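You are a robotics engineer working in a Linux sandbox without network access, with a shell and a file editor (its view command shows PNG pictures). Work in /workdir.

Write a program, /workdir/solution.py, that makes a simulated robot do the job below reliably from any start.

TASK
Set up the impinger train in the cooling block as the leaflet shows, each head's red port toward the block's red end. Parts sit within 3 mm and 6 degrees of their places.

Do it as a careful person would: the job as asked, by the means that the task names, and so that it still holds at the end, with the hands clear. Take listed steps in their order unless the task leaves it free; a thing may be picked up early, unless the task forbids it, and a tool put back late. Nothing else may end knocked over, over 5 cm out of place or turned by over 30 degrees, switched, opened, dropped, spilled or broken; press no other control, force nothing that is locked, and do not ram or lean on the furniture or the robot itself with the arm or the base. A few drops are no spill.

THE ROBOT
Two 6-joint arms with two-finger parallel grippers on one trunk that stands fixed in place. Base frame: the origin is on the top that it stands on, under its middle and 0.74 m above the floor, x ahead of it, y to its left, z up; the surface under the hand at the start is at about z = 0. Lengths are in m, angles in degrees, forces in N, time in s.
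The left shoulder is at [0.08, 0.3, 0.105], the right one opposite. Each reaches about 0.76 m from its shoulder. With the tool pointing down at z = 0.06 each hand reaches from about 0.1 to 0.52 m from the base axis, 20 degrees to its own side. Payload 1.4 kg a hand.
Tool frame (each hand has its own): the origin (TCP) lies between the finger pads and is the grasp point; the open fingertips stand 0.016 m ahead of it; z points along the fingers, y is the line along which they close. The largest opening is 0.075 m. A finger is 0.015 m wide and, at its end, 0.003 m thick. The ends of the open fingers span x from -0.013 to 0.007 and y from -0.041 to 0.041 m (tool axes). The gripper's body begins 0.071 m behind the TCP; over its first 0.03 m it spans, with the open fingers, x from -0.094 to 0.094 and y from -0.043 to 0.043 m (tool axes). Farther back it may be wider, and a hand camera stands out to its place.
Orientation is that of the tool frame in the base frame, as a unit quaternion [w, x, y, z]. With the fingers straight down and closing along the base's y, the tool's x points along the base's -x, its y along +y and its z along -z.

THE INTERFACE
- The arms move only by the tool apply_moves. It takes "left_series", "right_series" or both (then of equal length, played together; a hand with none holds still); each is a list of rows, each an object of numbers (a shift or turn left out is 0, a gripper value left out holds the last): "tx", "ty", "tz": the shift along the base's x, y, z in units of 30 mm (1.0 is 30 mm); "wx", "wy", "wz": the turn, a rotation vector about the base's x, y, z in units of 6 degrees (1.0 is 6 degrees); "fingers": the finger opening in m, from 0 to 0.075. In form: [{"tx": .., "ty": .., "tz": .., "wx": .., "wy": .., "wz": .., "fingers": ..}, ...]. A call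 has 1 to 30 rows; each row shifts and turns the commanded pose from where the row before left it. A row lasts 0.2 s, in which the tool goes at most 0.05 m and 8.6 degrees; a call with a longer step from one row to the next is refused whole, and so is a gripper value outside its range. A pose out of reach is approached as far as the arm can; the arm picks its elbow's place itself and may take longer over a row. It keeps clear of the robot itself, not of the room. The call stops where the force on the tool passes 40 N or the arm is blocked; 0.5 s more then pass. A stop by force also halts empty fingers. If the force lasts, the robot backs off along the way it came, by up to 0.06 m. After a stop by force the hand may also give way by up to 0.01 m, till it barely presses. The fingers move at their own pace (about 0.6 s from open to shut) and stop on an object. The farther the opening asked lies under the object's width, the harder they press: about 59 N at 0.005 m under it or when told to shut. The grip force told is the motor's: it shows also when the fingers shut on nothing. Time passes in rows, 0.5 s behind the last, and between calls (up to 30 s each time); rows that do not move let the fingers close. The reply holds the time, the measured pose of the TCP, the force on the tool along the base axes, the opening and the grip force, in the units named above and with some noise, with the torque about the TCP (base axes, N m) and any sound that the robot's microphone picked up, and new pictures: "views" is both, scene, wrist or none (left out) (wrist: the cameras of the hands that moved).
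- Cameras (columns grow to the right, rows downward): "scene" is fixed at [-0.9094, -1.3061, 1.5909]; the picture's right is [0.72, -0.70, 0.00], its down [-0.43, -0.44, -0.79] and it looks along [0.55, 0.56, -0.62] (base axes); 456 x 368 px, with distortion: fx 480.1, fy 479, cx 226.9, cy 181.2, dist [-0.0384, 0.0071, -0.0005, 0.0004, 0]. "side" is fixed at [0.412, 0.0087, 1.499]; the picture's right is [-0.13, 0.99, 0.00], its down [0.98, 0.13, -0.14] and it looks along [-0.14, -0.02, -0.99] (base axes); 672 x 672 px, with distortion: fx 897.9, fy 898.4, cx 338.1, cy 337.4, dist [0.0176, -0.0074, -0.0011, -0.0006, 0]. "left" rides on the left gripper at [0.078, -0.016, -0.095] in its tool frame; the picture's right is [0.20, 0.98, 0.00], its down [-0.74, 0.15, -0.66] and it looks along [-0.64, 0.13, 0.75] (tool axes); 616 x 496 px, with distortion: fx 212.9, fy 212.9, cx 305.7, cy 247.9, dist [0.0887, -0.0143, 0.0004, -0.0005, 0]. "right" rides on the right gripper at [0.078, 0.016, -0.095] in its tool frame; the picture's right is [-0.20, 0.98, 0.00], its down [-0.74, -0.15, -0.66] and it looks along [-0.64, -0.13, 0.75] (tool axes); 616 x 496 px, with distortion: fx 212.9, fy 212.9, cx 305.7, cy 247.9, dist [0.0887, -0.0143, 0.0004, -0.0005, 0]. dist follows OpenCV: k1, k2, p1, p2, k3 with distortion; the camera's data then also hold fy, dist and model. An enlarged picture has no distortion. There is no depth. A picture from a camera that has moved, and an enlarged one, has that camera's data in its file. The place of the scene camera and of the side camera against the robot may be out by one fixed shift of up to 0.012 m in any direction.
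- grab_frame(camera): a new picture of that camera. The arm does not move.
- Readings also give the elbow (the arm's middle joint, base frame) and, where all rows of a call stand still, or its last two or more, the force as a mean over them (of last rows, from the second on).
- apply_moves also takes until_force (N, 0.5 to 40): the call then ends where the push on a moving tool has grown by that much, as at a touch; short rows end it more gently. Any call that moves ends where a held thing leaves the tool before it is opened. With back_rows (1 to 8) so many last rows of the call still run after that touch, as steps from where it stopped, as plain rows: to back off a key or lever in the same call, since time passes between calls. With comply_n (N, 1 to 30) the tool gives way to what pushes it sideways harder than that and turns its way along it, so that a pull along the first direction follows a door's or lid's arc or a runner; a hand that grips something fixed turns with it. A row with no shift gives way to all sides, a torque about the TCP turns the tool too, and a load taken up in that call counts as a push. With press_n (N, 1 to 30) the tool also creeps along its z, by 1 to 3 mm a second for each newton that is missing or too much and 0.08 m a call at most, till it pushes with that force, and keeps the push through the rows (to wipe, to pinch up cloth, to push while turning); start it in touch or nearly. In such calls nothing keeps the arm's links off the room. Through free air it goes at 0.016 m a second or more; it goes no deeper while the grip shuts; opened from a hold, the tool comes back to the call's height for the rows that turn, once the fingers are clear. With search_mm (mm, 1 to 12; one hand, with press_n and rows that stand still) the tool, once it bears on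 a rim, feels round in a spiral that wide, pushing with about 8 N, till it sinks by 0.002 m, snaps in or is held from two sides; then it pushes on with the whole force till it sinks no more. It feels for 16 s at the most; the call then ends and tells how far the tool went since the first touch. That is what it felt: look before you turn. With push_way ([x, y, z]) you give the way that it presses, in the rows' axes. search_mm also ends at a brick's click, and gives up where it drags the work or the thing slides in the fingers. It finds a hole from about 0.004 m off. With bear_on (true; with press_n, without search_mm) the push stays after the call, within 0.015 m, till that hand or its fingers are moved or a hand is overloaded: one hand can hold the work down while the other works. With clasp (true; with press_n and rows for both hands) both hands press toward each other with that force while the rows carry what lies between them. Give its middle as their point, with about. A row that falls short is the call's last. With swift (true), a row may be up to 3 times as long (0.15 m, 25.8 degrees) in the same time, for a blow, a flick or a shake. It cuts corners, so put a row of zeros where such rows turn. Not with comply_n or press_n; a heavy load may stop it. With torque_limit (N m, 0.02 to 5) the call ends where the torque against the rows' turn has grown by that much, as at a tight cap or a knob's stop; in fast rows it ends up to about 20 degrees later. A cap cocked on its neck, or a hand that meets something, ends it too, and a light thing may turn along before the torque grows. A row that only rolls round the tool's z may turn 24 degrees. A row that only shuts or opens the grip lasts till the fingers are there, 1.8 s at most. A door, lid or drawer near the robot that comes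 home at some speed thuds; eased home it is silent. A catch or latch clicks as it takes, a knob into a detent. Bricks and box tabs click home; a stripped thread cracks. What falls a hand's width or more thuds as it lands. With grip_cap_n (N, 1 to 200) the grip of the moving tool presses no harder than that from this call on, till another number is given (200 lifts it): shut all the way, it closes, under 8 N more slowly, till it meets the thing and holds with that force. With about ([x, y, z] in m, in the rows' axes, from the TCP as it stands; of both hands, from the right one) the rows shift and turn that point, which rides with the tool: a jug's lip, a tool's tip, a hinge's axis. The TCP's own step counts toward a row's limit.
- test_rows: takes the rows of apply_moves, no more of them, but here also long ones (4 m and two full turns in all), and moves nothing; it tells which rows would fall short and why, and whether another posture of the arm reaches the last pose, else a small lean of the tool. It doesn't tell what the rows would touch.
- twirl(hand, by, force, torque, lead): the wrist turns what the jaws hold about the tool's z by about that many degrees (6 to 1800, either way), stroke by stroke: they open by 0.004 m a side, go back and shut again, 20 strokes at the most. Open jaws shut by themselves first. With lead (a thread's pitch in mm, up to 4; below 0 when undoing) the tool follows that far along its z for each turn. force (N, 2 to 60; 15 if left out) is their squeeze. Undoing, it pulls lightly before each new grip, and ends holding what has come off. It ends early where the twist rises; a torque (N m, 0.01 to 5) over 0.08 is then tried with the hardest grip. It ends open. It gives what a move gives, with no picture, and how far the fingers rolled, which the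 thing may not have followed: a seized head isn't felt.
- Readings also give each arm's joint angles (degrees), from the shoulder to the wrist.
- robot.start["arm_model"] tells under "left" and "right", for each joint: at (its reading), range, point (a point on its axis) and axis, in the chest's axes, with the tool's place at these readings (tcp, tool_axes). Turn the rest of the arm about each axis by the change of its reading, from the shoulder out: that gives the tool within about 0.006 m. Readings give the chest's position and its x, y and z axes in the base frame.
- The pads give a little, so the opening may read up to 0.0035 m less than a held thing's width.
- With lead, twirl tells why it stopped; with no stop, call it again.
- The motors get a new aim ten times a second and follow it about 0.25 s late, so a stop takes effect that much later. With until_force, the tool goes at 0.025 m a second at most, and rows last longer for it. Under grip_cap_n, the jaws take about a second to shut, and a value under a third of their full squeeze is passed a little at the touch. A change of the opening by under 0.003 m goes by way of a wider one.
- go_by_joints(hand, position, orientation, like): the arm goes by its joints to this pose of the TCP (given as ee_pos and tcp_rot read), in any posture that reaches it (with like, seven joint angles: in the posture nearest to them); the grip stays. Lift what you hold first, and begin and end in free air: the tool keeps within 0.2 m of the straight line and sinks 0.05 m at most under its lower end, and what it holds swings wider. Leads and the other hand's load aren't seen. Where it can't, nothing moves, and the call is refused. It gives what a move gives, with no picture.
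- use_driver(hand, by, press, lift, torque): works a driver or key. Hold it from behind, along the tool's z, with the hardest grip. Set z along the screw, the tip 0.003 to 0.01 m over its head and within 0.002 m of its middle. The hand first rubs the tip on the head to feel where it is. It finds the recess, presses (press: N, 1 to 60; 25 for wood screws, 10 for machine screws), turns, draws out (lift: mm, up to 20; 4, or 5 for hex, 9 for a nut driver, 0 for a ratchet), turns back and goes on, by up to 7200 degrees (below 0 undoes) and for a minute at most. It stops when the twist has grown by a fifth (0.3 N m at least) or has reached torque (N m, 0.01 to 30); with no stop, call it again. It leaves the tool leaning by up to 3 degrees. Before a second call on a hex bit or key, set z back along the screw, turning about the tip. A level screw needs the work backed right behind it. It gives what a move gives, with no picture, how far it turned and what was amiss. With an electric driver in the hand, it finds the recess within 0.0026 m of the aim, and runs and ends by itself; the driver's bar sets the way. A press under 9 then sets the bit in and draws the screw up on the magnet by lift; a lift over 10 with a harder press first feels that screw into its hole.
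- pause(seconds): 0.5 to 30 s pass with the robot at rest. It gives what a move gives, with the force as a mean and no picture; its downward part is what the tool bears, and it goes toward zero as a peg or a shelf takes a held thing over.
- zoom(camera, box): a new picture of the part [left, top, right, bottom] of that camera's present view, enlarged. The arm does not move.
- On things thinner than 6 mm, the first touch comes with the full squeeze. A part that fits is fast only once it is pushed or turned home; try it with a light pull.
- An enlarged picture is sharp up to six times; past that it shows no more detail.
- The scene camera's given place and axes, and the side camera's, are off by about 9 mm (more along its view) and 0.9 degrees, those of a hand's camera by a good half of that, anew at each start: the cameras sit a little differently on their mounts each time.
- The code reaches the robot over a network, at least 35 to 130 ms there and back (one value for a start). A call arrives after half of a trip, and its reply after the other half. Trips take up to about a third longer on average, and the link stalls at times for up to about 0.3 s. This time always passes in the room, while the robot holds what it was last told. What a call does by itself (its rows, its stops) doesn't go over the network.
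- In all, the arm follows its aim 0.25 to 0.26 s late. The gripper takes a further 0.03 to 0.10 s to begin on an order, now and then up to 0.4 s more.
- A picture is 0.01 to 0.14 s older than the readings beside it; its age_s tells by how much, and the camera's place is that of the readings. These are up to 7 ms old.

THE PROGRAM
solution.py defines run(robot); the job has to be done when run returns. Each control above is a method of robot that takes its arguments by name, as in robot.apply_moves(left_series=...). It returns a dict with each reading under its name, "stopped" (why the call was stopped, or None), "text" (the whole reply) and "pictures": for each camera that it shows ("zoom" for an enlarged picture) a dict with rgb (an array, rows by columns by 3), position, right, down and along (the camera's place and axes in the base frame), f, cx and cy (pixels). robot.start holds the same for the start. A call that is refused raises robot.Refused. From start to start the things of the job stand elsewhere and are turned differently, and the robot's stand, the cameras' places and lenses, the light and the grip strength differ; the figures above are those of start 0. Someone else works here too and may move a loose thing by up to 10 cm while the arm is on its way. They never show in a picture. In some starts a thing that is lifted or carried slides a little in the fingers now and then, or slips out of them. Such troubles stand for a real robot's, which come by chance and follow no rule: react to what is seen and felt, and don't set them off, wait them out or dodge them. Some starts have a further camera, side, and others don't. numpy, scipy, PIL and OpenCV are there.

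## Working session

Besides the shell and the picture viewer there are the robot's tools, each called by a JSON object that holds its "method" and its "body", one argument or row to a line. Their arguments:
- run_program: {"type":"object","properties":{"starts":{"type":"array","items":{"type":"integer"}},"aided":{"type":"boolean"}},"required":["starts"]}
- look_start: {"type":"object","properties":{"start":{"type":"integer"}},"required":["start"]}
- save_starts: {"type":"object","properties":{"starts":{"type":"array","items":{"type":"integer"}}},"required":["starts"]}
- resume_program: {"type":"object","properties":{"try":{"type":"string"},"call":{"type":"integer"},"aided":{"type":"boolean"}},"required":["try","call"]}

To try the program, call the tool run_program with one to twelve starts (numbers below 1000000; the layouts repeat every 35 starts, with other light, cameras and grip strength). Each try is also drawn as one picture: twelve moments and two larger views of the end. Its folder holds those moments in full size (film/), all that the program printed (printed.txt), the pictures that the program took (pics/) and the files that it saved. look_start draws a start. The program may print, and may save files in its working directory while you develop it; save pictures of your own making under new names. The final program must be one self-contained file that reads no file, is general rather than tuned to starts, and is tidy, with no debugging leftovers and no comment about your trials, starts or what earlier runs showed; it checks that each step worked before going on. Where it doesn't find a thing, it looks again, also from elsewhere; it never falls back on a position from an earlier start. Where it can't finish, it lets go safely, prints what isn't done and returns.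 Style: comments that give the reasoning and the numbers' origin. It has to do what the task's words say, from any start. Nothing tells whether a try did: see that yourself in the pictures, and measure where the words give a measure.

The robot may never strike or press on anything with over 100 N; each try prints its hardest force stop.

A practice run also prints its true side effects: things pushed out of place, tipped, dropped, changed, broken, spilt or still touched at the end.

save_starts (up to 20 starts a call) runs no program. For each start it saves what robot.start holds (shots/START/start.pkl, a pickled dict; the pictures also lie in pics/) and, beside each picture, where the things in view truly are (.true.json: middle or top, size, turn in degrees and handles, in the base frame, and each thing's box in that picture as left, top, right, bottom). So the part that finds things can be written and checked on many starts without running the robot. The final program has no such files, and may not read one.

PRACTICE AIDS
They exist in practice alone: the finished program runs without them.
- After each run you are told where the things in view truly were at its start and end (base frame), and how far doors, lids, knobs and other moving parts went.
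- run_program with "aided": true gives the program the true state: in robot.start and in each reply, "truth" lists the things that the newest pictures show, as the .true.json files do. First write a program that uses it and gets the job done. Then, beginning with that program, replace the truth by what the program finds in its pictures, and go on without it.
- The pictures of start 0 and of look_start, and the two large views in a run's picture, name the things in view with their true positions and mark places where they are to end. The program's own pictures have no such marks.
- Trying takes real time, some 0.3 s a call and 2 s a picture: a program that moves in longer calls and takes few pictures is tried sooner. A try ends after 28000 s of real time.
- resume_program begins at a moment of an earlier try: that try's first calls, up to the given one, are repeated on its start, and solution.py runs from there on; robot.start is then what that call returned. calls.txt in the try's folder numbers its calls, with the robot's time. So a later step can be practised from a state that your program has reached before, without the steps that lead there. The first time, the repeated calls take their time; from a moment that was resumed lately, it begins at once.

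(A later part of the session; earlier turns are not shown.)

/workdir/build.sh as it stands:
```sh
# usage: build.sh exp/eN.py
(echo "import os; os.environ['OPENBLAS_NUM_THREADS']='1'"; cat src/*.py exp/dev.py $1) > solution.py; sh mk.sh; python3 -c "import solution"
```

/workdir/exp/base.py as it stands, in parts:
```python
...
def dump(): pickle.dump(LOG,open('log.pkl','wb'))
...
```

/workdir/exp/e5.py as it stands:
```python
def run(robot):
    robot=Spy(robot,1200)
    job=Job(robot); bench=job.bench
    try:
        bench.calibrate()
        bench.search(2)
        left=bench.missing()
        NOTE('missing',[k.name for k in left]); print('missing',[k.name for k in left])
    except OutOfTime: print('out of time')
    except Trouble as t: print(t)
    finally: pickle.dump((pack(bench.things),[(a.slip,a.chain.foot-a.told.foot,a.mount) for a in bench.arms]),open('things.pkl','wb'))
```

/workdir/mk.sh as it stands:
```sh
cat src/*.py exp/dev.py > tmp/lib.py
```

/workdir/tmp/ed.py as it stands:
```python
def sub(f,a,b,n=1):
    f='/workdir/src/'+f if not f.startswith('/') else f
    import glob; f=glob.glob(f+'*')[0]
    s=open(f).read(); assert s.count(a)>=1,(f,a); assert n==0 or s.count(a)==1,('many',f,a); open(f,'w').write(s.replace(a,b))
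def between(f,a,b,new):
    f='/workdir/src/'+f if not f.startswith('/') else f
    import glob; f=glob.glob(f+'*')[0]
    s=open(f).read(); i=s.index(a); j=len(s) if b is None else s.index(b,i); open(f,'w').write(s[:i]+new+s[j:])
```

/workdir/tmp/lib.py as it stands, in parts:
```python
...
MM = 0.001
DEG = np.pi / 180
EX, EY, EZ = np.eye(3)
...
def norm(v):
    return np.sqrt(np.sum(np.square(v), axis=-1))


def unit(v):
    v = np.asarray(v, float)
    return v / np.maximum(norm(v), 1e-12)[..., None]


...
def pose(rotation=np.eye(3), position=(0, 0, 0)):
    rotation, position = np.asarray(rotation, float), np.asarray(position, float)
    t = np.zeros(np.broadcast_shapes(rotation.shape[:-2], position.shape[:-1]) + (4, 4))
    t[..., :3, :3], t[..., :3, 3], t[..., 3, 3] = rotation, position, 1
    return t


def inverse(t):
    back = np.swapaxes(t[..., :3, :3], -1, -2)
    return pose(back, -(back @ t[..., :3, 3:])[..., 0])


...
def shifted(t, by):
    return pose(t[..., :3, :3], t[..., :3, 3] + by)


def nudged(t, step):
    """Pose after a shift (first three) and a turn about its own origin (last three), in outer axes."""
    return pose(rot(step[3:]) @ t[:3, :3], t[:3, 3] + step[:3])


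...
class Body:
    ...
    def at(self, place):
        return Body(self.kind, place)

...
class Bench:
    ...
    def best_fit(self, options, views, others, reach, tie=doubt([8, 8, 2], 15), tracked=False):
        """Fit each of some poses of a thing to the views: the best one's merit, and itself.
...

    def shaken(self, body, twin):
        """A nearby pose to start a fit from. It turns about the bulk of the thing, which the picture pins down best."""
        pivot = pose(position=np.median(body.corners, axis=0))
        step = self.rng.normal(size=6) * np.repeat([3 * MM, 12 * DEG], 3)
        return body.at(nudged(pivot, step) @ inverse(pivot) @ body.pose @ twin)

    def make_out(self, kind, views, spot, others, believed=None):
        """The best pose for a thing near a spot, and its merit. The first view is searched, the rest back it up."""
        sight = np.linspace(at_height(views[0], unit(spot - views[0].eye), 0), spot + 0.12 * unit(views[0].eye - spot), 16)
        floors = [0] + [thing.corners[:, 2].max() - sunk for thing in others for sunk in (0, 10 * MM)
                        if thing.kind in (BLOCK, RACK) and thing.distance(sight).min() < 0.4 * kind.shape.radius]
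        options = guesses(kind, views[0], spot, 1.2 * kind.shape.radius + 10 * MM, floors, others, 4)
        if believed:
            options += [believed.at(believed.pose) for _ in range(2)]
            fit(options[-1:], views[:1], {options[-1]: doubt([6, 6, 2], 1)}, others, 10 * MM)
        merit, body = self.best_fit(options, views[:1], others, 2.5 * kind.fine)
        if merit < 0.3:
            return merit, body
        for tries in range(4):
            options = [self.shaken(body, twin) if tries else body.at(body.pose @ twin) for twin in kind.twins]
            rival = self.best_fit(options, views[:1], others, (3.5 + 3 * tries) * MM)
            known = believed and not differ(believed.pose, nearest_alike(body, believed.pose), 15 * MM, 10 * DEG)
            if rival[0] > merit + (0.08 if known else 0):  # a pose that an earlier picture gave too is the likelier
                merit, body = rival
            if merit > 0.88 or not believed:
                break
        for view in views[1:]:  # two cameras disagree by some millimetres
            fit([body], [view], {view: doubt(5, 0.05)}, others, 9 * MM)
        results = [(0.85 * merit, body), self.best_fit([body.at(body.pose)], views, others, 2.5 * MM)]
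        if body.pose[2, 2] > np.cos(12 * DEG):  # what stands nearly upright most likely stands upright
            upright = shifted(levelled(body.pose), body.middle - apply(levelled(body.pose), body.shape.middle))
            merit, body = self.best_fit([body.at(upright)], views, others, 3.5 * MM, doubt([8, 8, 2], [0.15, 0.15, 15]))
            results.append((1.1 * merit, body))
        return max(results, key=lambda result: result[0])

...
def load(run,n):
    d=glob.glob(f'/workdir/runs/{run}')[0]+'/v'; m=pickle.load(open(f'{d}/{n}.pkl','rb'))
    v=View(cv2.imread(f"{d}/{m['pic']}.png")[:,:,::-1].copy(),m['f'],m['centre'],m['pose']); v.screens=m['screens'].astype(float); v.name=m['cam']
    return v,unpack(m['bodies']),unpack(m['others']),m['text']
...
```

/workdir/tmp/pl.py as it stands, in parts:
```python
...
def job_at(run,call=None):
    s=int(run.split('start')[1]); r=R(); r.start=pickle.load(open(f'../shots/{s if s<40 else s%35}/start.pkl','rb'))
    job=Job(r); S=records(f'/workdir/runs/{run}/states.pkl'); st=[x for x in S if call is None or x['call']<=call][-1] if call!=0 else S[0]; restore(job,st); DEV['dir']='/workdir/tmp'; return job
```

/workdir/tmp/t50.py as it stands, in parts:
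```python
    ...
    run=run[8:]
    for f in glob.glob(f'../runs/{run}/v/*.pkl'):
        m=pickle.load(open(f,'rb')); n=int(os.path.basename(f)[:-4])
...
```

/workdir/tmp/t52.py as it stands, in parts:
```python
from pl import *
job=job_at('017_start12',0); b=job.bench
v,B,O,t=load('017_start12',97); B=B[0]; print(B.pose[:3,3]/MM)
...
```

View /workdir/tmp/o.png

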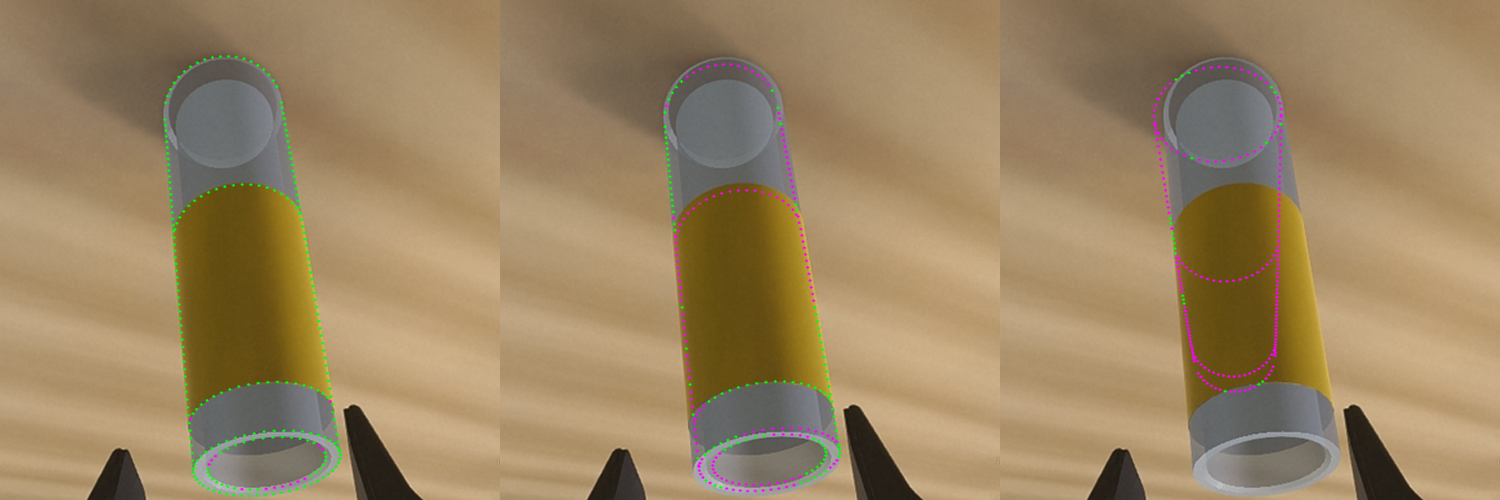

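```bash
cd /workdir/tmp; cat > t53.py <<'E'
from pl import *
job=job_at('017_start12',0); b=job.bench; rng=np.random.default_rng(1); out={}; t0=time.time()
for run in sorted(glob.glob('../runs/017_start*'))[int(sys.argv[2])::2]:
    run=run[8:]
    for f in sorted(glob.glob(f'../runs/{run}/v/*.pkl')):
        m=pickle.load(open(f,'rb')); n=int(os.path.basename(f)[:-4])
        if m['text'][:5]=='again' and m['cam'] in('left','right'):
            v,B,O,t=load(run,n); B=B[0]
            if norm(v.eye-B.middle)>.25: continue
            bel=B.at(nudged(B.pose,rng.normal(size=6)*np.repeat([4*MM,1.5*DEG],3))); v.pose=shifted(v.pose,EZ*rng.normal()*3*MM)
            mm,s=b.make_out(B.kind,[v],bel.middle,O,bel); out[run,n]=(B.kind.name,float(t[-4:]),mm)
pickle.dump(out,open(sys.argv[1]+sys.argv[2]+'.pkl','wb')); print(time.time()-t0,len(out))
E
export OPENBLAS_NUM_THREADS=1; python3 t53.py A 0 & python3 t53.py A 1; wait
python3 - <<'E'
from ed import *
between('60_','    def shaken','    def make_out','''    def shaken(self, body, view, twin=pose()):
        """A nearby pose to start a fit from. A picture pins down the bulk of a thing best, and its distance least."""
        pivot = pose(position=np.median(body.corners, axis=0))
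        step = self.rng.normal(size=6) * np.repeat([3 * MM, 12 * DEG], 3) * self.rng.uniform()
        step[:3] += unit(body.middle - view.eye) * self.rng.uniform(-8, 8) * MM
        return body.at(nudged(pivot, step) @ inverse(pivot) @ body.pose @ twin)

''')
between('60_','        merit, body = self.best_fit(options, views[:1], others, 2.5 * kind.fine)','            rival =','''        firsts = [option.at(option.pose) for option in options[:2] + options[-2:]]
        merit, body = self.best_fit(options, views[:1], others, 2.5 * kind.fine)
        if merit < 0.3:
            return merit, body
        for tries in range(5):
            options = [self.shaken(body, views[0], twin) if tries else body.at(body.pose @ twin) for twin in kind.twins]
            options += [self.shaken(start, views[0]) for start in firsts + [body, body] if merit < 0.92]
''')
sub('60_','(3.5 + 3 * tries) * MM)','(3.5 + 1.5 * tries) * MM)')
E
cd ..; sh mk.sh; cd tmp; python3 t53.py B 0 & python3 t53.py B 1; wait; cat > t54.py <<'E'
import pickle,numpy as np,sys
L=lambda k:{**pickle.load(open(k+'0.pkl','rb')),**pickle.load(open(k+'1.pkl','rb'))}
A,B=L(sys.argv[1]),L(sys.argv[2])
for k in A:
    best=max(A[k][1:]+B[k][2:])
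    if min(A[k][2],B[k][2])<max(best-.12,.72): print(k,A[k][0],'%.2f %.2f %.2f'%(*A[k][1:],B[k][2]))
E
python3 t54.py A B
```

```text
23.86180830001831 65
31.704655170440674 91
28.849012851715088 65
37.594085931777954 91
('017_start1', 89) blue bottle 1.05 0.89 0.89
('017_start14', 98) yellow bottle 0.99 0.86 0.85
('017_start16', 156) head 0.79 0.70 0.70
('017_start18', 114) nozzle 0.92 0.75 0.78
('017_start18', 132) blue bottle 1.02 0.87 0.89
('017_start18', 144) yellow bottle 1.11 0.79 0.79
('017_start12', 99) yellow bottle 0.56 0.64 0.86
('017_start15', 111) yellow bottle 0.71 0.66 0.85
('017_start15', 82) nozzle 0.91 0.62 0.80
('017_start15', 87) blue bottle 0.89 0.78 0.91
('017_start15', 99) blue bottle 1.02 0.62 0.76
('017_start5', 126) blue bottle 0.97 0.86 1.06
('017_start5', 150) yellow bottle 0.84 0.43 0.74
('017_start5', 255) bridge 1.00 0.76 0.76
('017_start9', 123) blue bottle 1.16 0.87 0.87
('017_start9', 311) nozzle 1.06 0.93 0.93
```

```bash
cd /workdir; sh build.sh exp/e5.py; cd tmp; python3 fake.py | head -1
```

```text
[True, True, True, True]
```

{"method": "run_program", "body": {
  "starts": [19,20,21,22,23,24,25,27,28,29,32,33]
}}

```text
start 19: the program ran to its end; ended at 151 s after 110 calls; force stops 0; side effects: none; picture: runs/020_start19/film.png
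truly, at the start (base frame, m): impinger bottle middle [0.318, 0.081, 0.053], turned 102.0 degrees; impinger bottle middle [0.393, 0.208, 0.053], turned 126.0 degrees; impinger bottle middle [0.22, 0.094, 0.053], turned 110.0 degrees; impinger bottle middle [0.455, -0.179, 0.053], turned -170.0 degrees; impinger head middle [0.334, -0.481, 0.018], turned 11.0 degrees; impinger head middle [0.54, -0.505, 0.024], turned -112.0 degrees; impinger head middle [0.563, -0.398, 0.018], turned -123.0 degrees; impinger head middle [0.411, -0.131, 0.058], turned 177.0 degrees; bridge tube middle [0.299, -0.051, 0.024], turned -105.0 degrees; bridge tube middle [0.167, -0.229, 0.024], turned -84.0 degrees; bridge tube middle [0.46, -0.057, 0.024], turned 95.0 degrees; inlet nozzle middle [0.287, -0.371, 0.021], turned 34.0 degrees; outlet nipple middle [0.417, 0.025, 0.021], turned 123.0 degrees; display board middle [0.367, 0.425, 0.007], turned -90.0 degrees; head stand middle [0.431, -0.454, 0.048], turned -7.0 degrees; battery cell middle [0.283, 0.435, 0.016], turned 90.0 degrees
truly, at the end (base frame, m): impinger bottle middle [0.318, 0.081, 0.053], turned 102.0 degrees; impinger bottle middle [0.393, 0.208, 0.053], turned 126.0 degrees; impinger bottle middle [0.22, 0.094, 0.053], turned 110.0 degrees; impinger bottle middle [0.455, -0.179, 0.053], turned -170.0 degrees; impinger head middle [0.334, -0.481, 0.018], turned 11.0 degrees; impinger head middle [0.54, -0.505, 0.024], turned -112.0 degrees; impinger head middle [0.563, -0.398, 0.018], turned -123.0 degrees; impinger head middle [0.411, -0.131, 0.058], turned 177.0 degrees; bridge tube middle [0.299, -0.051, 0.024], turned -105.0 degrees; bridge tube middle [0.167, -0.229, 0.024], turned -84.0 degrees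; bridge tube middle [0.46, -0.057, 0.024], turned 95.0 degrees; inlet nozzle middle [0.287, -0.371, 0.021], turned 34.0 degrees; outlet nipple middle [0.417, 0.025, 0.021], turned 123.0 degrees; fittings block middle [0.25, -0.16, 0.01], turned -90.0 degrees; battery cell middle [0.283, 0.435, 0.016], turned 90.0 degrees; display board middle [0.367, 0.425, 0.007], turned -90.0 degrees
missing []

start 20: the program ran to its end; ended at 230 s after 132 calls; force stops 0; side effects: none; picture: runs/020_start20/film.png
truly, at the start (base frame, m): impinger bottle middle [0.384, 0.184, 0.053], turned 131.0 degrees; impinger bottle middle [0.237, -0.274, 0.053], turned 13.0 degrees; impinger bottle middle [0.16, 0.049, 0.053], turned -58.0 degrees; impinger bottle middle [0.413, 0.298, 0.053], turned -156.0 degrees; impinger head middle [0.314, -0.061, 0.012], turned 34.0 degrees; impinger head middle [0.38, -0.441, 0.018], turned 151.0 degrees; impinger head middle [0.396, -0.304, 0.018], turned -99.0 degrees; impinger head middle [0.461, 0.005, 0.018], turned -154.0 degrees; bridge tube middle [0.083, -0.171, 0.024], turned -22.0 degrees; bridge tube middle [0.175, 0.127, 0.024], turned 102.0 degrees; bridge tube middle [0.336, 0.051, 0.024], turned -79.0 degrees; inlet nozzle middle [0.442, -0.185, 0.021], turned -115.0 degrees; outlet nipple middle [0.325, -0.033, 0.008], turned 123.0 degrees; head stand middle [0.354, -0.359, 0.048], turned -1.0 degrees; display board middle [0.367, 0.525, 0.007], turned -90.0 degrees; battery cell middle [0.283, 0.535, 0.016], turned 90.0 degrees
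truly, at the end (base frame, m): impinger bottle middle [0.384, 0.184, 0.053], turned 131.0 degrees; impinger bottle middle [0.237, -0.274, 0.053], turned 13.0 degrees; impinger bottle middle [0.16, 0.049, 0.053], turned -58.0 degrees; impinger bottle middle [0.413, 0.298, 0.053], turned -156.0 degrees; impinger head middle [0.314, -0.061, 0.012], turned 34.0 degrees; impinger head middle [0.38, -0.441, 0.018], turned 151.0 degrees; impinger head middle [0.396, -0.304, 0.018], turned -99.0 degrees; impinger head middle [0.461, 0.005, 0.018], turned -154.0 degrees; bridge tube middle [0.083, -0.171, 0.024], turned -22.0 degrees; bridge tube middle [0.175, 0.127, 0.024], turned 102.0 degrees; bridge tube middle [0.336, 0.051, 0.024], turned -79.0 degrees; inlet nozzle middle [0.442, -0.185, 0.021], turned -115.0 degrees; outlet nipple middle [0.325, -0.033, 0.008], turned 123.0 degrees; head stand middle [0.354, -0.359, 0.048], turned -1.0 degrees; fittings block middle [0.25, -0.06, 0.01], turned -90.0 degrees; leaflet middle [0.623, 0.004, 0.133], turned -88.0 degrees
missing []

start 21: the program ran to its end; ended at 296 s after 185 calls; force stops 0; side effects: none; picture: runs/020_start21/film.png
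truly, at the start (base frame, m): impinger bottle middle [0.441, 0.392, 0.053], turned 14.0 degrees; impinger bottle middle [0.232, 0.228, 0.053], turned 45.0 degrees; impinger bottle middle [0.063, 0.088, 0.053], turned -166.0 degrees; impinger bottle middle [0.453, 0.18, 0.053], turned -48.0 degrees; impinger head middle [0.189, -0.098, 0.018], turned -168.0 degrees; impinger head middle [0.359, -0.181, 0.018], turned 82.0 degrees; impinger head middle [0.503, -0.262, 0.018], turned 95.0 degrees; impinger head middle [0.188, -0.342, 0.018], turned -1.0 degrees; bridge tube middle [0.263, 0.311, 0.024], turned 166.0 degrees; bridge tube middle [0.462, 0.088, 0.024], turned 156.0 degrees; bridge tube middle [0.327, 0.244, 0.024], turned -104.0 degrees; inlet nozzle middle [0.289, -0.197, 0.021], turned 148.0 degrees; outlet nipple middle [0.215, -0.017, 0.008], turned 86.0 degrees; head stand middle [0.346, -0.305, 0.048], turned -4.0 degrees; display board middle [0.367, 0.575, 0.007], turned -90.0 degrees; battery cell middle [0.283, 0.585, 0.016], turned 90.0 degrees
truly, at the end (base frame, m): impinger bottle middle [0.441, 0.392, 0.053], turned 14.0 degrees; impinger bottle middle [0.232, 0.228, 0.053], turned 45.0 degrees; impinger bottle middle [0.063, 0.088, 0.053], turned -166.0 degrees; impinger bottle middle [0.453, 0.18, 0.053], turned -48.0 degrees; impinger head middle [0.189, -0.098, 0.018], turned -168.0 degrees; impinger head middle [0.359, -0.181, 0.018], turned 82.0 degrees; impinger head middle [0.503, -0.262, 0.018], turned 95.0 degrees; impinger head middle [0.188, -0.342, 0.018], turned -1.0 degrees; bridge tube middle [0.263, 0.311, 0.024], turned 166.0 degrees; bridge tube middle [0.462, 0.088, 0.024], turned 156.0 degrees; bridge tube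 middle [0.327, 0.244, 0.024], turned -104.0 degrees; inlet nozzle middle [0.289, -0.197, 0.021], turned 148.0 degrees; outlet nipple middle [0.215, -0.017, 0.008], turned 86.0 degrees; fittings block middle [0.261, 0.001, 0.01], turned -92.0 degrees; head stand middle [0.346, -0.305, 0.048], turned -4.0 degrees; battery cell middle [0.247, 0.585, 0.016], turned -90.0 degrees
missing []

start 22: the program ran to its end; ended at 238 s after 155 calls; force stops 0; side effects: none; picture: runs/020_start22/film.png
truly, at the start (base frame, m): impinger bottle middle [0.402, 0.019, 0.053], turned 98.0 degrees; impinger bottle middle [0.473, -0.019, 0.053], turned 171.0 degrees; impinger bottle middle [0.483, 0.113, 0.053], turned 66.0 degrees; impinger bottle middle [0.437, -0.221, 0.053], turned -34.0 degrees; impinger head middle [0.367, -0.543, 0.018], turned -157.0 degrees; impinger head middle [0.48, -0.329, 0.018], turned 180.0 degrees; impinger head middle [0.462, -0.402, 0.018], turned -169.0 degrees; impinger head middle [0.179, -0.4, 0.018], turned 141.0 degrees; bridge tube middle [0.399, -0.039, 0.031], turned -134.0 degrees; bridge tube middle [0.118, -0.067, 0.024], turned 86.0 degrees; bridge tube middle [0.146, 0.085, 0.024], turned -143.0 degrees; inlet nozzle middle [0.492, -0.188, 0.021], turned 51.0 degrees; outlet nipple middle [0.199, -0.107, 0.021], turned -137.0 degrees; display board middle [0.367, 0.425, 0.007], turned -90.0 degrees; head stand middle [0.334, -0.455, 0.048], turned -2.0 degrees; battery cell middle [0.283, 0.435, 0.016], turned 90.0 degrees
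truly, at the end (base frame, m): impinger bottle middle [0.402, 0.019, 0.053], turned 98.0 degrees; impinger bottle middle [0.473, -0.019, 0.053], turned 171.0 degrees; impinger bottle middle [0.483, 0.113, 0.053], turned 66.0 degrees; impinger bottle middle [0.437, -0.221, 0.053], turned -34.0 degrees; impinger head middle [0.367, -0.543, 0.018], turned -157.0 degrees; impinger head middle [0.48, -0.329, 0.018], turned 180.0 degrees; impinger head middle [0.462, -0.402, 0.018], turned -169.0 degrees; impinger head middle [0.179, -0.4, 0.018], turned 141.0 degrees; bridge tube middle [0.399, -0.039, 0.031], turned -134.0 degrees; bridge tube middle [0.118, -0.067, 0.024], turned 86.0 degrees; bridge tube middle [0.146, 0.085, 0.024], turned -143.0 degrees; inlet nozzle middle [0.492, -0.188, 0.021], turned 51.0 degrees; outlet nipple middle [0.199, -0.107, 0.021], turned -137.0 degrees; fittings block middle [0.258, -0.183, 0.01], turned -92.0 degrees; leaflet middle [0.627, -0.161, 0.133], turned -89.0 degrees; head stand middle [0.334, -0.455, 0.048], turned -2.0 degrees
missing []

start 23: the program ran to its end; ended at 133 s after 95 calls; force stops 0; side effects: none; picture: runs/020_start23/film.png
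truly, at the start (base frame, m): impinger bottle middle [0.377, 0.215, 0.053], turned 58.0 degrees; impinger bottle middle [0.148, 0.137, 0.053], turned 111.0 degrees; impinger bottle middle [0.418, 0.151, 0.053], turned -95.0 degrees; impinger bottle middle [0.347, 0.102, 0.053], turned 5.0 degrees; impinger head middle [0.323, -0.287, 0.018], turned -123.0 degrees; impinger head middle [0.175, -0.197, 0.031], turned -112.0 degrees; impinger head middle [0.285, -0.474, 0.018], turned -98.0 degrees; impinger head middle [0.441, -0.112, 0.018], turned -18.0 degrees; bridge tube middle [0.291, 0.297, 0.024], turned 160.0 degrees; bridge tube middle [0.5, -0.319, 0.024], turned -172.0 degrees; bridge tube middle [0.328, -0.05, 0.024], turned 109.0 degrees; inlet nozzle middle [0.288, 0.116, 0.021], turned 87.0 degrees; outlet nipple middle [0.224, 0.126, 0.021], turned -160.0 degrees; head stand middle [0.335, -0.38, 0.048], turned 0.0 degrees; display board middle [0.367, 0.475, 0.007], turned -90.0 degrees; battery cell middle [0.283, 0.485, 0.016], turned 90.0 degrees
truly, at the end (base frame, m): impinger bottle middle [0.377, 0.215, 0.053], turned 58.0 degrees; impinger bottle middle [0.148, 0.137, 0.053], turned 111.0 degrees; impinger bottle middle [0.418, 0.151, 0.053], turned -95.0 degrees; impinger bottle middle [0.347, 0.102, 0.053], turned 5.0 degrees; impinger head middle [0.323, -0.287, 0.018], turned -123.0 degrees; impinger head middle [0.175, -0.197, 0.031], turned -112.0 degrees; impinger head middle [0.285, -0.474, 0.018], turned -98.0 degrees; impinger head middle [0.441, -0.112, 0.018], turned -18.0 degrees; bridge tube middle [0.291, 0.297, 0.024], turned 160.0 degrees; bridge tube middle [0.5, -0.319, 0.024], turned -172.0 degrees; bridge tube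 middle [0.328, -0.05, 0.024], turned 109.0 degrees; inlet nozzle middle [0.288, 0.116, 0.021], turned 87.0 degrees; outlet nipple middle [0.224, 0.126, 0.021], turned -160.0 degrees; head stand middle [0.335, -0.38, 0.048], turned 0.0 degrees; battery cell middle [0.283, 0.485, 0.016], turned 90.0 degrees; battery cell middle [0.247, 0.485, 0.016], turned -90.0 degrees
missing []

start 24: the program ran to its end; ended at 162 s after 102 calls; force stops 0; side effects: none; picture: runs/020_start24/film.png
truly, at the start (base frame, m): impinger bottle middle [0.404, 0.263, 0.053], turned -5.0 degrees; impinger bottle middle [0.112, 0.158, 0.053], turned -97.0 degrees; impinger bottle middle [0.131, 0.39, 0.053], turned 50.0 degrees; impinger bottle middle [0.414, 0.325, 0.053], turned 117.0 degrees; impinger head middle [0.522, -0.208, 0.018], turned 86.0 degrees; impinger head middle [0.154, 0.035, 0.018], turned -43.0 degrees; impinger head middle [0.464, 0.118, 0.013], turned -91.0 degrees; impinger head middle [0.341, -0.257, 0.024], turned -158.0 degrees; bridge tube middle [0.459, -0.077, 0.024], turned -113.0 degrees; bridge tube middle [0.297, 0.236, 0.024], turned 102.0 degrees; bridge tube middle [0.313, 0.024, 0.024], turned -164.0 degrees; inlet nozzle middle [0.301, -0.111, 0.021], turned -76.0 degrees; outlet nipple middle [0.342, 0.509, 0.021], turned -117.0 degrees; head stand middle [0.359, -0.205, 0.048], turned 12.0 degrees; leaflet middle [0.579, 0.2, 0.133], turned -96.0 degrees; fittings block middle [0.25, 0.09, 0.01], turned -90.0 degrees
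truly, at the end (base frame, m): impinger bottle middle [0.404, 0.263, 0.053], turned -5.0 degrees; impinger bottle middle [0.112, 0.158, 0.053], turned -97.0 degrees; impinger bottle middle [0.131, 0.39, 0.053], turned 50.0 degrees; impinger bottle middle [0.414, 0.325, 0.053], turned 117.0 degrees; impinger head middle [0.522, -0.208, 0.018], turned 86.0 degrees; impinger head middle [0.154, 0.035, 0.018], turned -43.0 degrees; impinger head middle [0.464, 0.118, 0.013], turned -91.0 degrees; impinger head middle [0.341, -0.257, 0.024], turned -158.0 degrees; bridge tube middle [0.459, -0.077, 0.024], turned -113.0 degrees; bridge tube middle [0.297, 0.236, 0.024], turned 102.0 degrees; bridge tube middle [0.313, 0.024, 0.024], turned -164.0 degrees; inlet nozzle middle [0.301, -0.111, 0.021], turned -76.0 degrees; outlet nipple middle [0.342, 0.509, 0.021], turned -117.0 degrees; fittings block middle [0.25, 0.09, 0.01], turned -90.0 degrees; head stand middle [0.359, -0.205, 0.048], turned 12.0 degrees; leaflet middle [0.579, 0.2, 0.133], turned -96.0 degrees
missing []

start 25: the program ran to its end; ended at 205 s after 127 calls; force stops 0; side effects: none; picture: runs/020_start25/film.png
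truly, at the start (base frame, m): impinger bottle middle [0.322, 0.265, 0.053], turned -100.0 degrees; impinger bottle middle [0.322, 0.331, 0.053], turned -90.0 degrees; impinger bottle middle [0.228, 0.259, 0.053], turned 126.0 degrees; impinger bottle middle [0.468, -0.021, 0.053], turned -166.0 degrees; impinger head middle [0.473, -0.111, 0.011], turned -105.0 degrees; impinger head middle [0.487, -0.13, 0.012], turned 138.0 degrees; impinger head middle [0.447, -0.384, 0.018], turned -5.0 degrees; impinger head middle [0.066, -0.101, 0.018], turned -108.0 degrees; bridge tube middle [0.113, -0.057, 0.024], turned -173.0 degrees; bridge tube middle [0.44, 0.091, 0.024], turned -52.0 degrees; bridge tube middle [0.169, -0.122, 0.024], turned -159.0 degrees; inlet nozzle middle [0.171, 0.056, 0.021], turned -103.0 degrees; outlet nipple middle [0.113, 0.131, 0.021], turned -74.0 degrees; head stand middle [0.376, -0.301, 0.048], turned -3.0 degrees; display board middle [0.367, 0.575, 0.007], turned -90.0 degrees; cell block middle [0.265, 0.585, 0.011], turned -90.0 degrees
truly, at the end (base frame, m): impinger bottle middle [0.322, 0.265, 0.053], turned -100.0 degrees; impinger bottle middle [0.322, 0.331, 0.053], turned -90.0 degrees; impinger bottle middle [0.228, 0.259, 0.053], turned 126.0 degrees; impinger bottle middle [0.468, -0.021, 0.053], turned -166.0 degrees; impinger head middle [0.473, -0.111, 0.011], turned -105.0 degrees; impinger head middle [0.487, -0.13, 0.012], turned 138.0 degrees; impinger head middle [0.447, -0.384, 0.018], turned -5.0 degrees; impinger head middle [0.066, -0.101, 0.018], turned -108.0 degrees; bridge tube middle [0.113, -0.057, 0.024], turned -173.0 degrees; bridge tube middle [0.44, 0.091, 0.024], turned -52.0 degrees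; bridge tube middle [0.169, -0.122, 0.024], turned -159.0 degrees; inlet nozzle middle [0.171, 0.056, 0.021], turned -103.0 degrees; outlet nipple middle [0.113, 0.131, 0.021], turned -74.0 degrees; battery cell middle [0.283, 0.585, 0.016], turned 90.0 degrees; display board middle [0.367, 0.575, 0.007], turned -90.0 degrees; battery cell middle [0.247, 0.585, 0.016], turned -90.0 degrees
missing []

start 27: the program ran to its end; ended at 150 s after 99 calls; force stops 0; side effects: none; picture: runs/020_start27/film.png
truly, at the start (base frame, m): impinger bottle middle [0.42, 0.357, 0.053], turned -173.0 degrees; impinger bottle middle [0.165, 0.114, 0.053], turned 175.0 degrees; impinger bottle middle [0.289, 0.377, 0.053], turned 29.0 degrees; impinger bottle middle [0.315, 0.062, 0.053], turned -132.0 degrees; impinger head middle [0.474, -0.1, 0.018], turned -62.0 degrees; impinger head middle [0.466, 0.049, 0.013], turned 144.0 degrees; impinger head middle [0.159, -0.079, 0.018], turned -100.0 degrees; impinger head middle [0.324, -0.104, 0.018], turned -47.0 degrees; bridge tube middle [0.3, -0.053, 0.024], turned -162.0 degrees; bridge tube middle [0.314, 0.256, 0.006], turned -152.0 degrees; bridge tube middle [0.482, 0.084, 0.006], turned 134.0 degrees; inlet nozzle middle [0.455, 0.125, 0.021], turned -39.0 degrees; outlet nipple middle [0.463, 0.314, 0.021], turned -177.0 degrees; head stand middle [0.335, -0.18, 0.048], turned 0.0 degrees; fittings block middle [0.25, 0.09, 0.01], turned -90.0 degrees; leaflet middle [0.624, 0.13, 0.133], turned -90.0 degrees
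truly, at the end (base frame, m): impinger bottle middle [0.42, 0.357, 0.053], turned -173.0 degrees; impinger bottle middle [0.165, 0.114, 0.053], turned 175.0 degrees; impinger bottle middle [0.289, 0.377, 0.053], turned 29.0 degrees; impinger bottle middle [0.315, 0.062, 0.053], turned -132.0 degrees; impinger head middle [0.474, -0.1, 0.018], turned -62.0 degrees; impinger head middle [0.466, 0.049, 0.013], turned 144.0 degrees; impinger head middle [0.159, -0.079, 0.018], turned -100.0 degrees; impinger head middle [0.324, -0.104, 0.018], turned -47.0 degrees; bridge tube middle [0.3, -0.053, 0.024], turned -162.0 degrees; bridge tube middle [0.314, 0.256, 0.006], turned -152.0 degrees; bridge tube middle [0.482, 0.084, 0.006], turned 134.0 degrees; inlet nozzle middle [0.455, 0.125, 0.021], turned -39.0 degrees; outlet nipple middle [0.463, 0.314, 0.021], turned -177.0 degrees; head stand middle [0.335, -0.18, 0.048], turned 0.0 degrees; fittings block middle [0.25, 0.09, 0.01], turned -90.0 degrees; display board middle [0.367, 0.675, 0.007], turned -90.0 degrees
missing []

start 28: the program ran to its end; ended at 162 s after 100 calls; force stops 0; side effects: none; picture: runs/020_start28/film.png
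truly, at the start (base frame, m): impinger bottle middle [0.235, 0.395, 0.053], turned -25.0 degrees; impinger bottle middle [0.221, 0.228, 0.053], turned 156.0 degrees; impinger bottle middle [0.468, 0.309, 0.053], turned -82.0 degrees; impinger bottle middle [0.526, 0.319, 0.053], turned -159.0 degrees; impinger head middle [0.345, -0.399, 0.012], turned -150.0 degrees; impinger head middle [0.537, -0.006, 0.045], turned 120.0 degrees; impinger head middle [0.485, -0.075, 0.018], turned -60.0 degrees; impinger head middle [0.475, 0.022, 0.031], turned -59.0 degrees; bridge tube middle [0.134, -0.174, 0.024], turned -171.0 degrees; bridge tube middle [0.145, 0.028, 0.024], turned 35.0 degrees; bridge tube middle [0.467, -0.228, 0.024], turned 127.0 degrees; inlet nozzle middle [0.301, -0.004, 0.021], turned 97.0 degrees; outlet nipple middle [0.324, 0.218, 0.021], turned -170.0 degrees; head stand middle [0.404, -0.321, 0.048], turned -6.0 degrees; display board middle [0.367, 0.575, 0.007], turned -90.0 degrees; battery cell middle [0.283, 0.585, 0.016], turned 90.0 degrees
truly, at the end (base frame, m): impinger bottle middle [0.235, 0.395, 0.053], turned -25.0 degrees; impinger bottle middle [0.221, 0.228, 0.053], turned 156.0 degrees; impinger bottle middle [0.468, 0.309, 0.053], turned -82.0 degrees; impinger bottle middle [0.526, 0.319, 0.053], turned -159.0 degrees; impinger head middle [0.345, -0.399, 0.012], turned -150.0 degrees; impinger head middle [0.537, -0.006, 0.045], turned 120.0 degrees; impinger head middle [0.485, -0.075, 0.018], turned -60.0 degrees; impinger head middle [0.475, 0.022, 0.031], turned -59.0 degrees; bridge tube middle [0.134, -0.174, 0.024], turned -171.0 degrees; bridge tube middle [0.145, 0.028, 0.024], turned 35.0 degrees;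 bridge tube middle [0.467, -0.228, 0.024], turned 127.0 degrees; inlet nozzle middle [0.301, -0.004, 0.021], turned 97.0 degrees; outlet nipple middle [0.324, 0.218, 0.021], turned -170.0 degrees; head stand middle [0.404, -0.321, 0.048], turned -6.0 degrees; battery cell middle [0.283, 0.585, 0.016], turned 90.0 degrees; battery cell middle [0.247, 0.585, 0.016], turned -90.0 degrees
missing []

start 29: the program ran to its end; ended at 155 s after 101 calls; force stops 0; side effects: none; picture: runs/020_start29/film.png
truly, at the start (base frame, m): impinger bottle middle [0.301, 0.378, 0.053], turned 17.0 degrees; impinger bottle middle [0.46, 0.196, 0.053], turned -70.0 degrees; impinger bottle middle [0.422, 0.339, 0.053], turned 134.0 degrees; impinger bottle middle [0.453, 0.048, 0.053], turned 15.0 degrees; impinger head middle [0.233, -0.272, 0.018], turned -71.0 degrees; impinger head middle [0.161, -0.215, 0.018], turned -147.0 degrees; impinger head middle [0.512, -0.166, 0.018], turned -30.0 degrees; impinger head middle [0.472, -0.041, 0.018], turned -43.0 degrees; bridge tube middle [0.273, -0.116, 0.024], turned 166.0 degrees; bridge tube middle [0.187, -0.028, 0.024], turned -83.0 degrees; bridge tube middle [0.315, -0.051, 0.024], turned -90.0 degrees; inlet nozzle middle [0.453, -0.286, 0.021], turned 61.0 degrees; outlet nipple middle [0.177, 0.135, 0.021], turned 107.0 degrees; head stand middle [0.32, -0.198, 0.048], turned 2.0 degrees; fittings block middle [0.25, 0.09, 0.01], turned -90.0 degrees; leaflet middle [0.624, 0.13, 0.133], turned -90.0 degrees
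truly, at the end (base frame, m): impinger bottle middle [0.301, 0.378, 0.053], turned 17.0 degrees; impinger bottle middle [0.46, 0.196, 0.053], turned -70.0 degrees; impinger bottle middle [0.422, 0.339, 0.053], turned 134.0 degrees; impinger bottle middle [0.453, 0.048, 0.053], turned 15.0 degrees; impinger head middle [0.233, -0.272, 0.018], turned -71.0 degrees; impinger head middle [0.161, -0.215, 0.018], turned -147.0 degrees; impinger head middle [0.512, -0.166, 0.018], turned -30.0 degrees; impinger head middle [0.472, -0.041, 0.018], turned -43.0 degrees; bridge tube middle [0.273, -0.116, 0.024], turned 166.0 degrees; bridge tube middle [0.187, -0.028, 0.024], turned -83.0 degrees; bridge tube middle [0.315, -0.051, 0.024], turned -90.0 degrees; inlet nozzle middle [0.453, -0.286, 0.021], turned 61.0 degrees; outlet nipple middle [0.177, 0.135, 0.021], turned 107.0 degrees; head stand middle [0.32, -0.198, 0.048], turned 2.0 degrees; fittings block middle [0.25, 0.09, 0.01], turned -90.0 degrees; leaflet middle [0.624, 0.13, 0.133], turned -90.0 degrees
missing []

start 32: the program ran to its end; ended at 194 s after 121 calls; force stops 0; side effects: none; picture: runs/020_start32/film.png
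truly, at the start (base frame, m): impinger bottle middle [0.178, 0.087, 0.053], turned -111.0 degrees; impinger bottle middle [0.299, 0.061, 0.053], turned -178.0 degrees; impinger bottle middle [0.101, 0.015, 0.053], turned -155.0 degrees; impinger bottle middle [0.477, 0.163, 0.053], turned 48.0 degrees; impinger head middle [0.387, -0.523, 0.018], turned 47.0 degrees; impinger head middle [0.469, -0.443, 0.018], turned 104.0 degrees; impinger head middle [0.427, -0.191, 0.018], turned 167.0 degrees; impinger head middle [0.534, -0.619, 0.018], turned 22.0 degrees; bridge tube middle [0.467, -0.128, 0.024], turned 130.0 degrees; bridge tube middle [0.241, -0.179, 0.027], turned -140.0 degrees; bridge tube middle [0.159, -0.303, 0.024], turned 48.0 degrees; inlet nozzle middle [0.487, -0.25, 0.021], turned 143.0 degrees; outlet nipple middle [0.349, 0.058, 0.021], turned -77.0 degrees; display board middle [0.367, 0.375, 0.007], turned -90.0 degrees; air pump middle [0.445, 0.425, 0.022], turned 0.0 degrees; battery cell middle [0.283, 0.385, 0.016], turned 90.0 degrees
truly, at the end (base frame, m): impinger bottle middle [0.178, 0.087, 0.053], turned -111.0 degrees; impinger bottle middle [0.299, 0.061, 0.053], turned -178.0 degrees; impinger bottle middle [0.101, 0.015, 0.053], turned -155.0 degrees; impinger bottle middle [0.477, 0.163, 0.053], turned 48.0 degrees; impinger head middle [0.387, -0.523, 0.018], turned 47.0 degrees; impinger head middle [0.469, -0.443, 0.018], turned 104.0 degrees; impinger head middle [0.427, -0.191, 0.018], turned 167.0 degrees; impinger head middle [0.534, -0.619, 0.018], turned 22.0 degrees; bridge tube middle [0.467, -0.128, 0.024], turned 130.0 degrees; bridge tube middle [0.241, -0.179, 0.027], turned -140.0 degrees; bridge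 tube middle [0.159, -0.303, 0.024], turned 48.0 degrees; inlet nozzle middle [0.487, -0.25, 0.021], turned 143.0 degrees; outlet nipple middle [0.349, 0.058, 0.021], turned -77.0 degrees; fittings block middle [0.269, -0.224, 0.01], turned -85.0 degrees; battery cell middle [0.247, 0.385, 0.016], turned -90.0 degrees; head stand middle [0.436, -0.495, 0.048], turned -23.0 degrees
missing []

start 33: the program ran to its end; ended at 213 s after 126 calls; force stops 0; side effects: none; picture: runs/020_start33/film.png
truly, at the start (base frame, m): impinger bottle middle [0.152, -0.095, 0.053], turned -135.0 degrees; impinger bottle middle [0.273, 0.062, 0.053], turned -35.0 degrees; impinger bottle middle [0.423, 0.068, 0.053], turned -52.0 degrees; impinger bottle middle [0.443, -0.243, 0.053], turned 159.0 degrees; impinger head middle [0.468, -0.054, 0.024], turned -86.0 degrees; impinger head middle [0.153, -0.398, 0.018], turned 139.0 degrees; impinger head middle [0.323, -0.291, 0.033], turned -108.0 degrees; impinger head middle [0.327, -0.279, 0.031], turned -10.0 degrees; bridge tube middle [0.32, -0.191, 0.024], turned -117.0 degrees; bridge tube middle [0.079, -0.066, 0.024], turned 38.0 degrees; bridge tube middle [0.311, -0.013, 0.024], turned 84.0 degrees; inlet nozzle middle [0.514, -0.498, 0.021], turned -133.0 degrees; outlet nipple middle [0.298, -0.056, 0.008], turned -99.0 degrees; display board middle [0.367, 0.425, 0.007], turned -90.0 degrees; head stand middle [0.305, -0.461, 0.048], turned -3.0 degrees; battery cell middle [0.283, 0.435, 0.016], turned 90.0 degrees
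truly, at the end (base frame, m): impinger bottle middle [0.152, -0.095, 0.053], turned -135.0 degrees; impinger bottle middle [0.273, 0.062, 0.053], turned -35.0 degrees; impinger bottle middle [0.423, 0.068, 0.053], turned -52.0 degrees; impinger bottle middle [0.443, -0.243, 0.053], turned 159.0 degrees; impinger head middle [0.468, -0.054, 0.024], turned -86.0 degrees; impinger head middle [0.153, -0.398, 0.018], turned 139.0 degrees; impinger head middle [0.323, -0.291, 0.033], turned -108.0 degrees; impinger head middle [0.327, -0.279, 0.031], turned -10.0 degrees; bridge tube middle [0.32, -0.191, 0.024], turned -117.0 degrees; bridge tube middle [0.079, -0.066, 0.024], turned 38.0 degrees; bridge tube middle [0.311, -0.013, 0.024], turned 84.0 degrees; inlet nozzle middle [0.514, -0.498, 0.021], turned -133.0 degrees; outlet nipple middle [0.298, -0.056, 0.008], turned -99.0 degrees; fittings block middle [0.236, -0.186, 0.01], turned -93.0 degrees; head stand middle [0.305, -0.461, 0.048], turned -3.0 degrees; display board middle [0.367, 0.425, 0.007], turned -90.0 degrees
missing []
```

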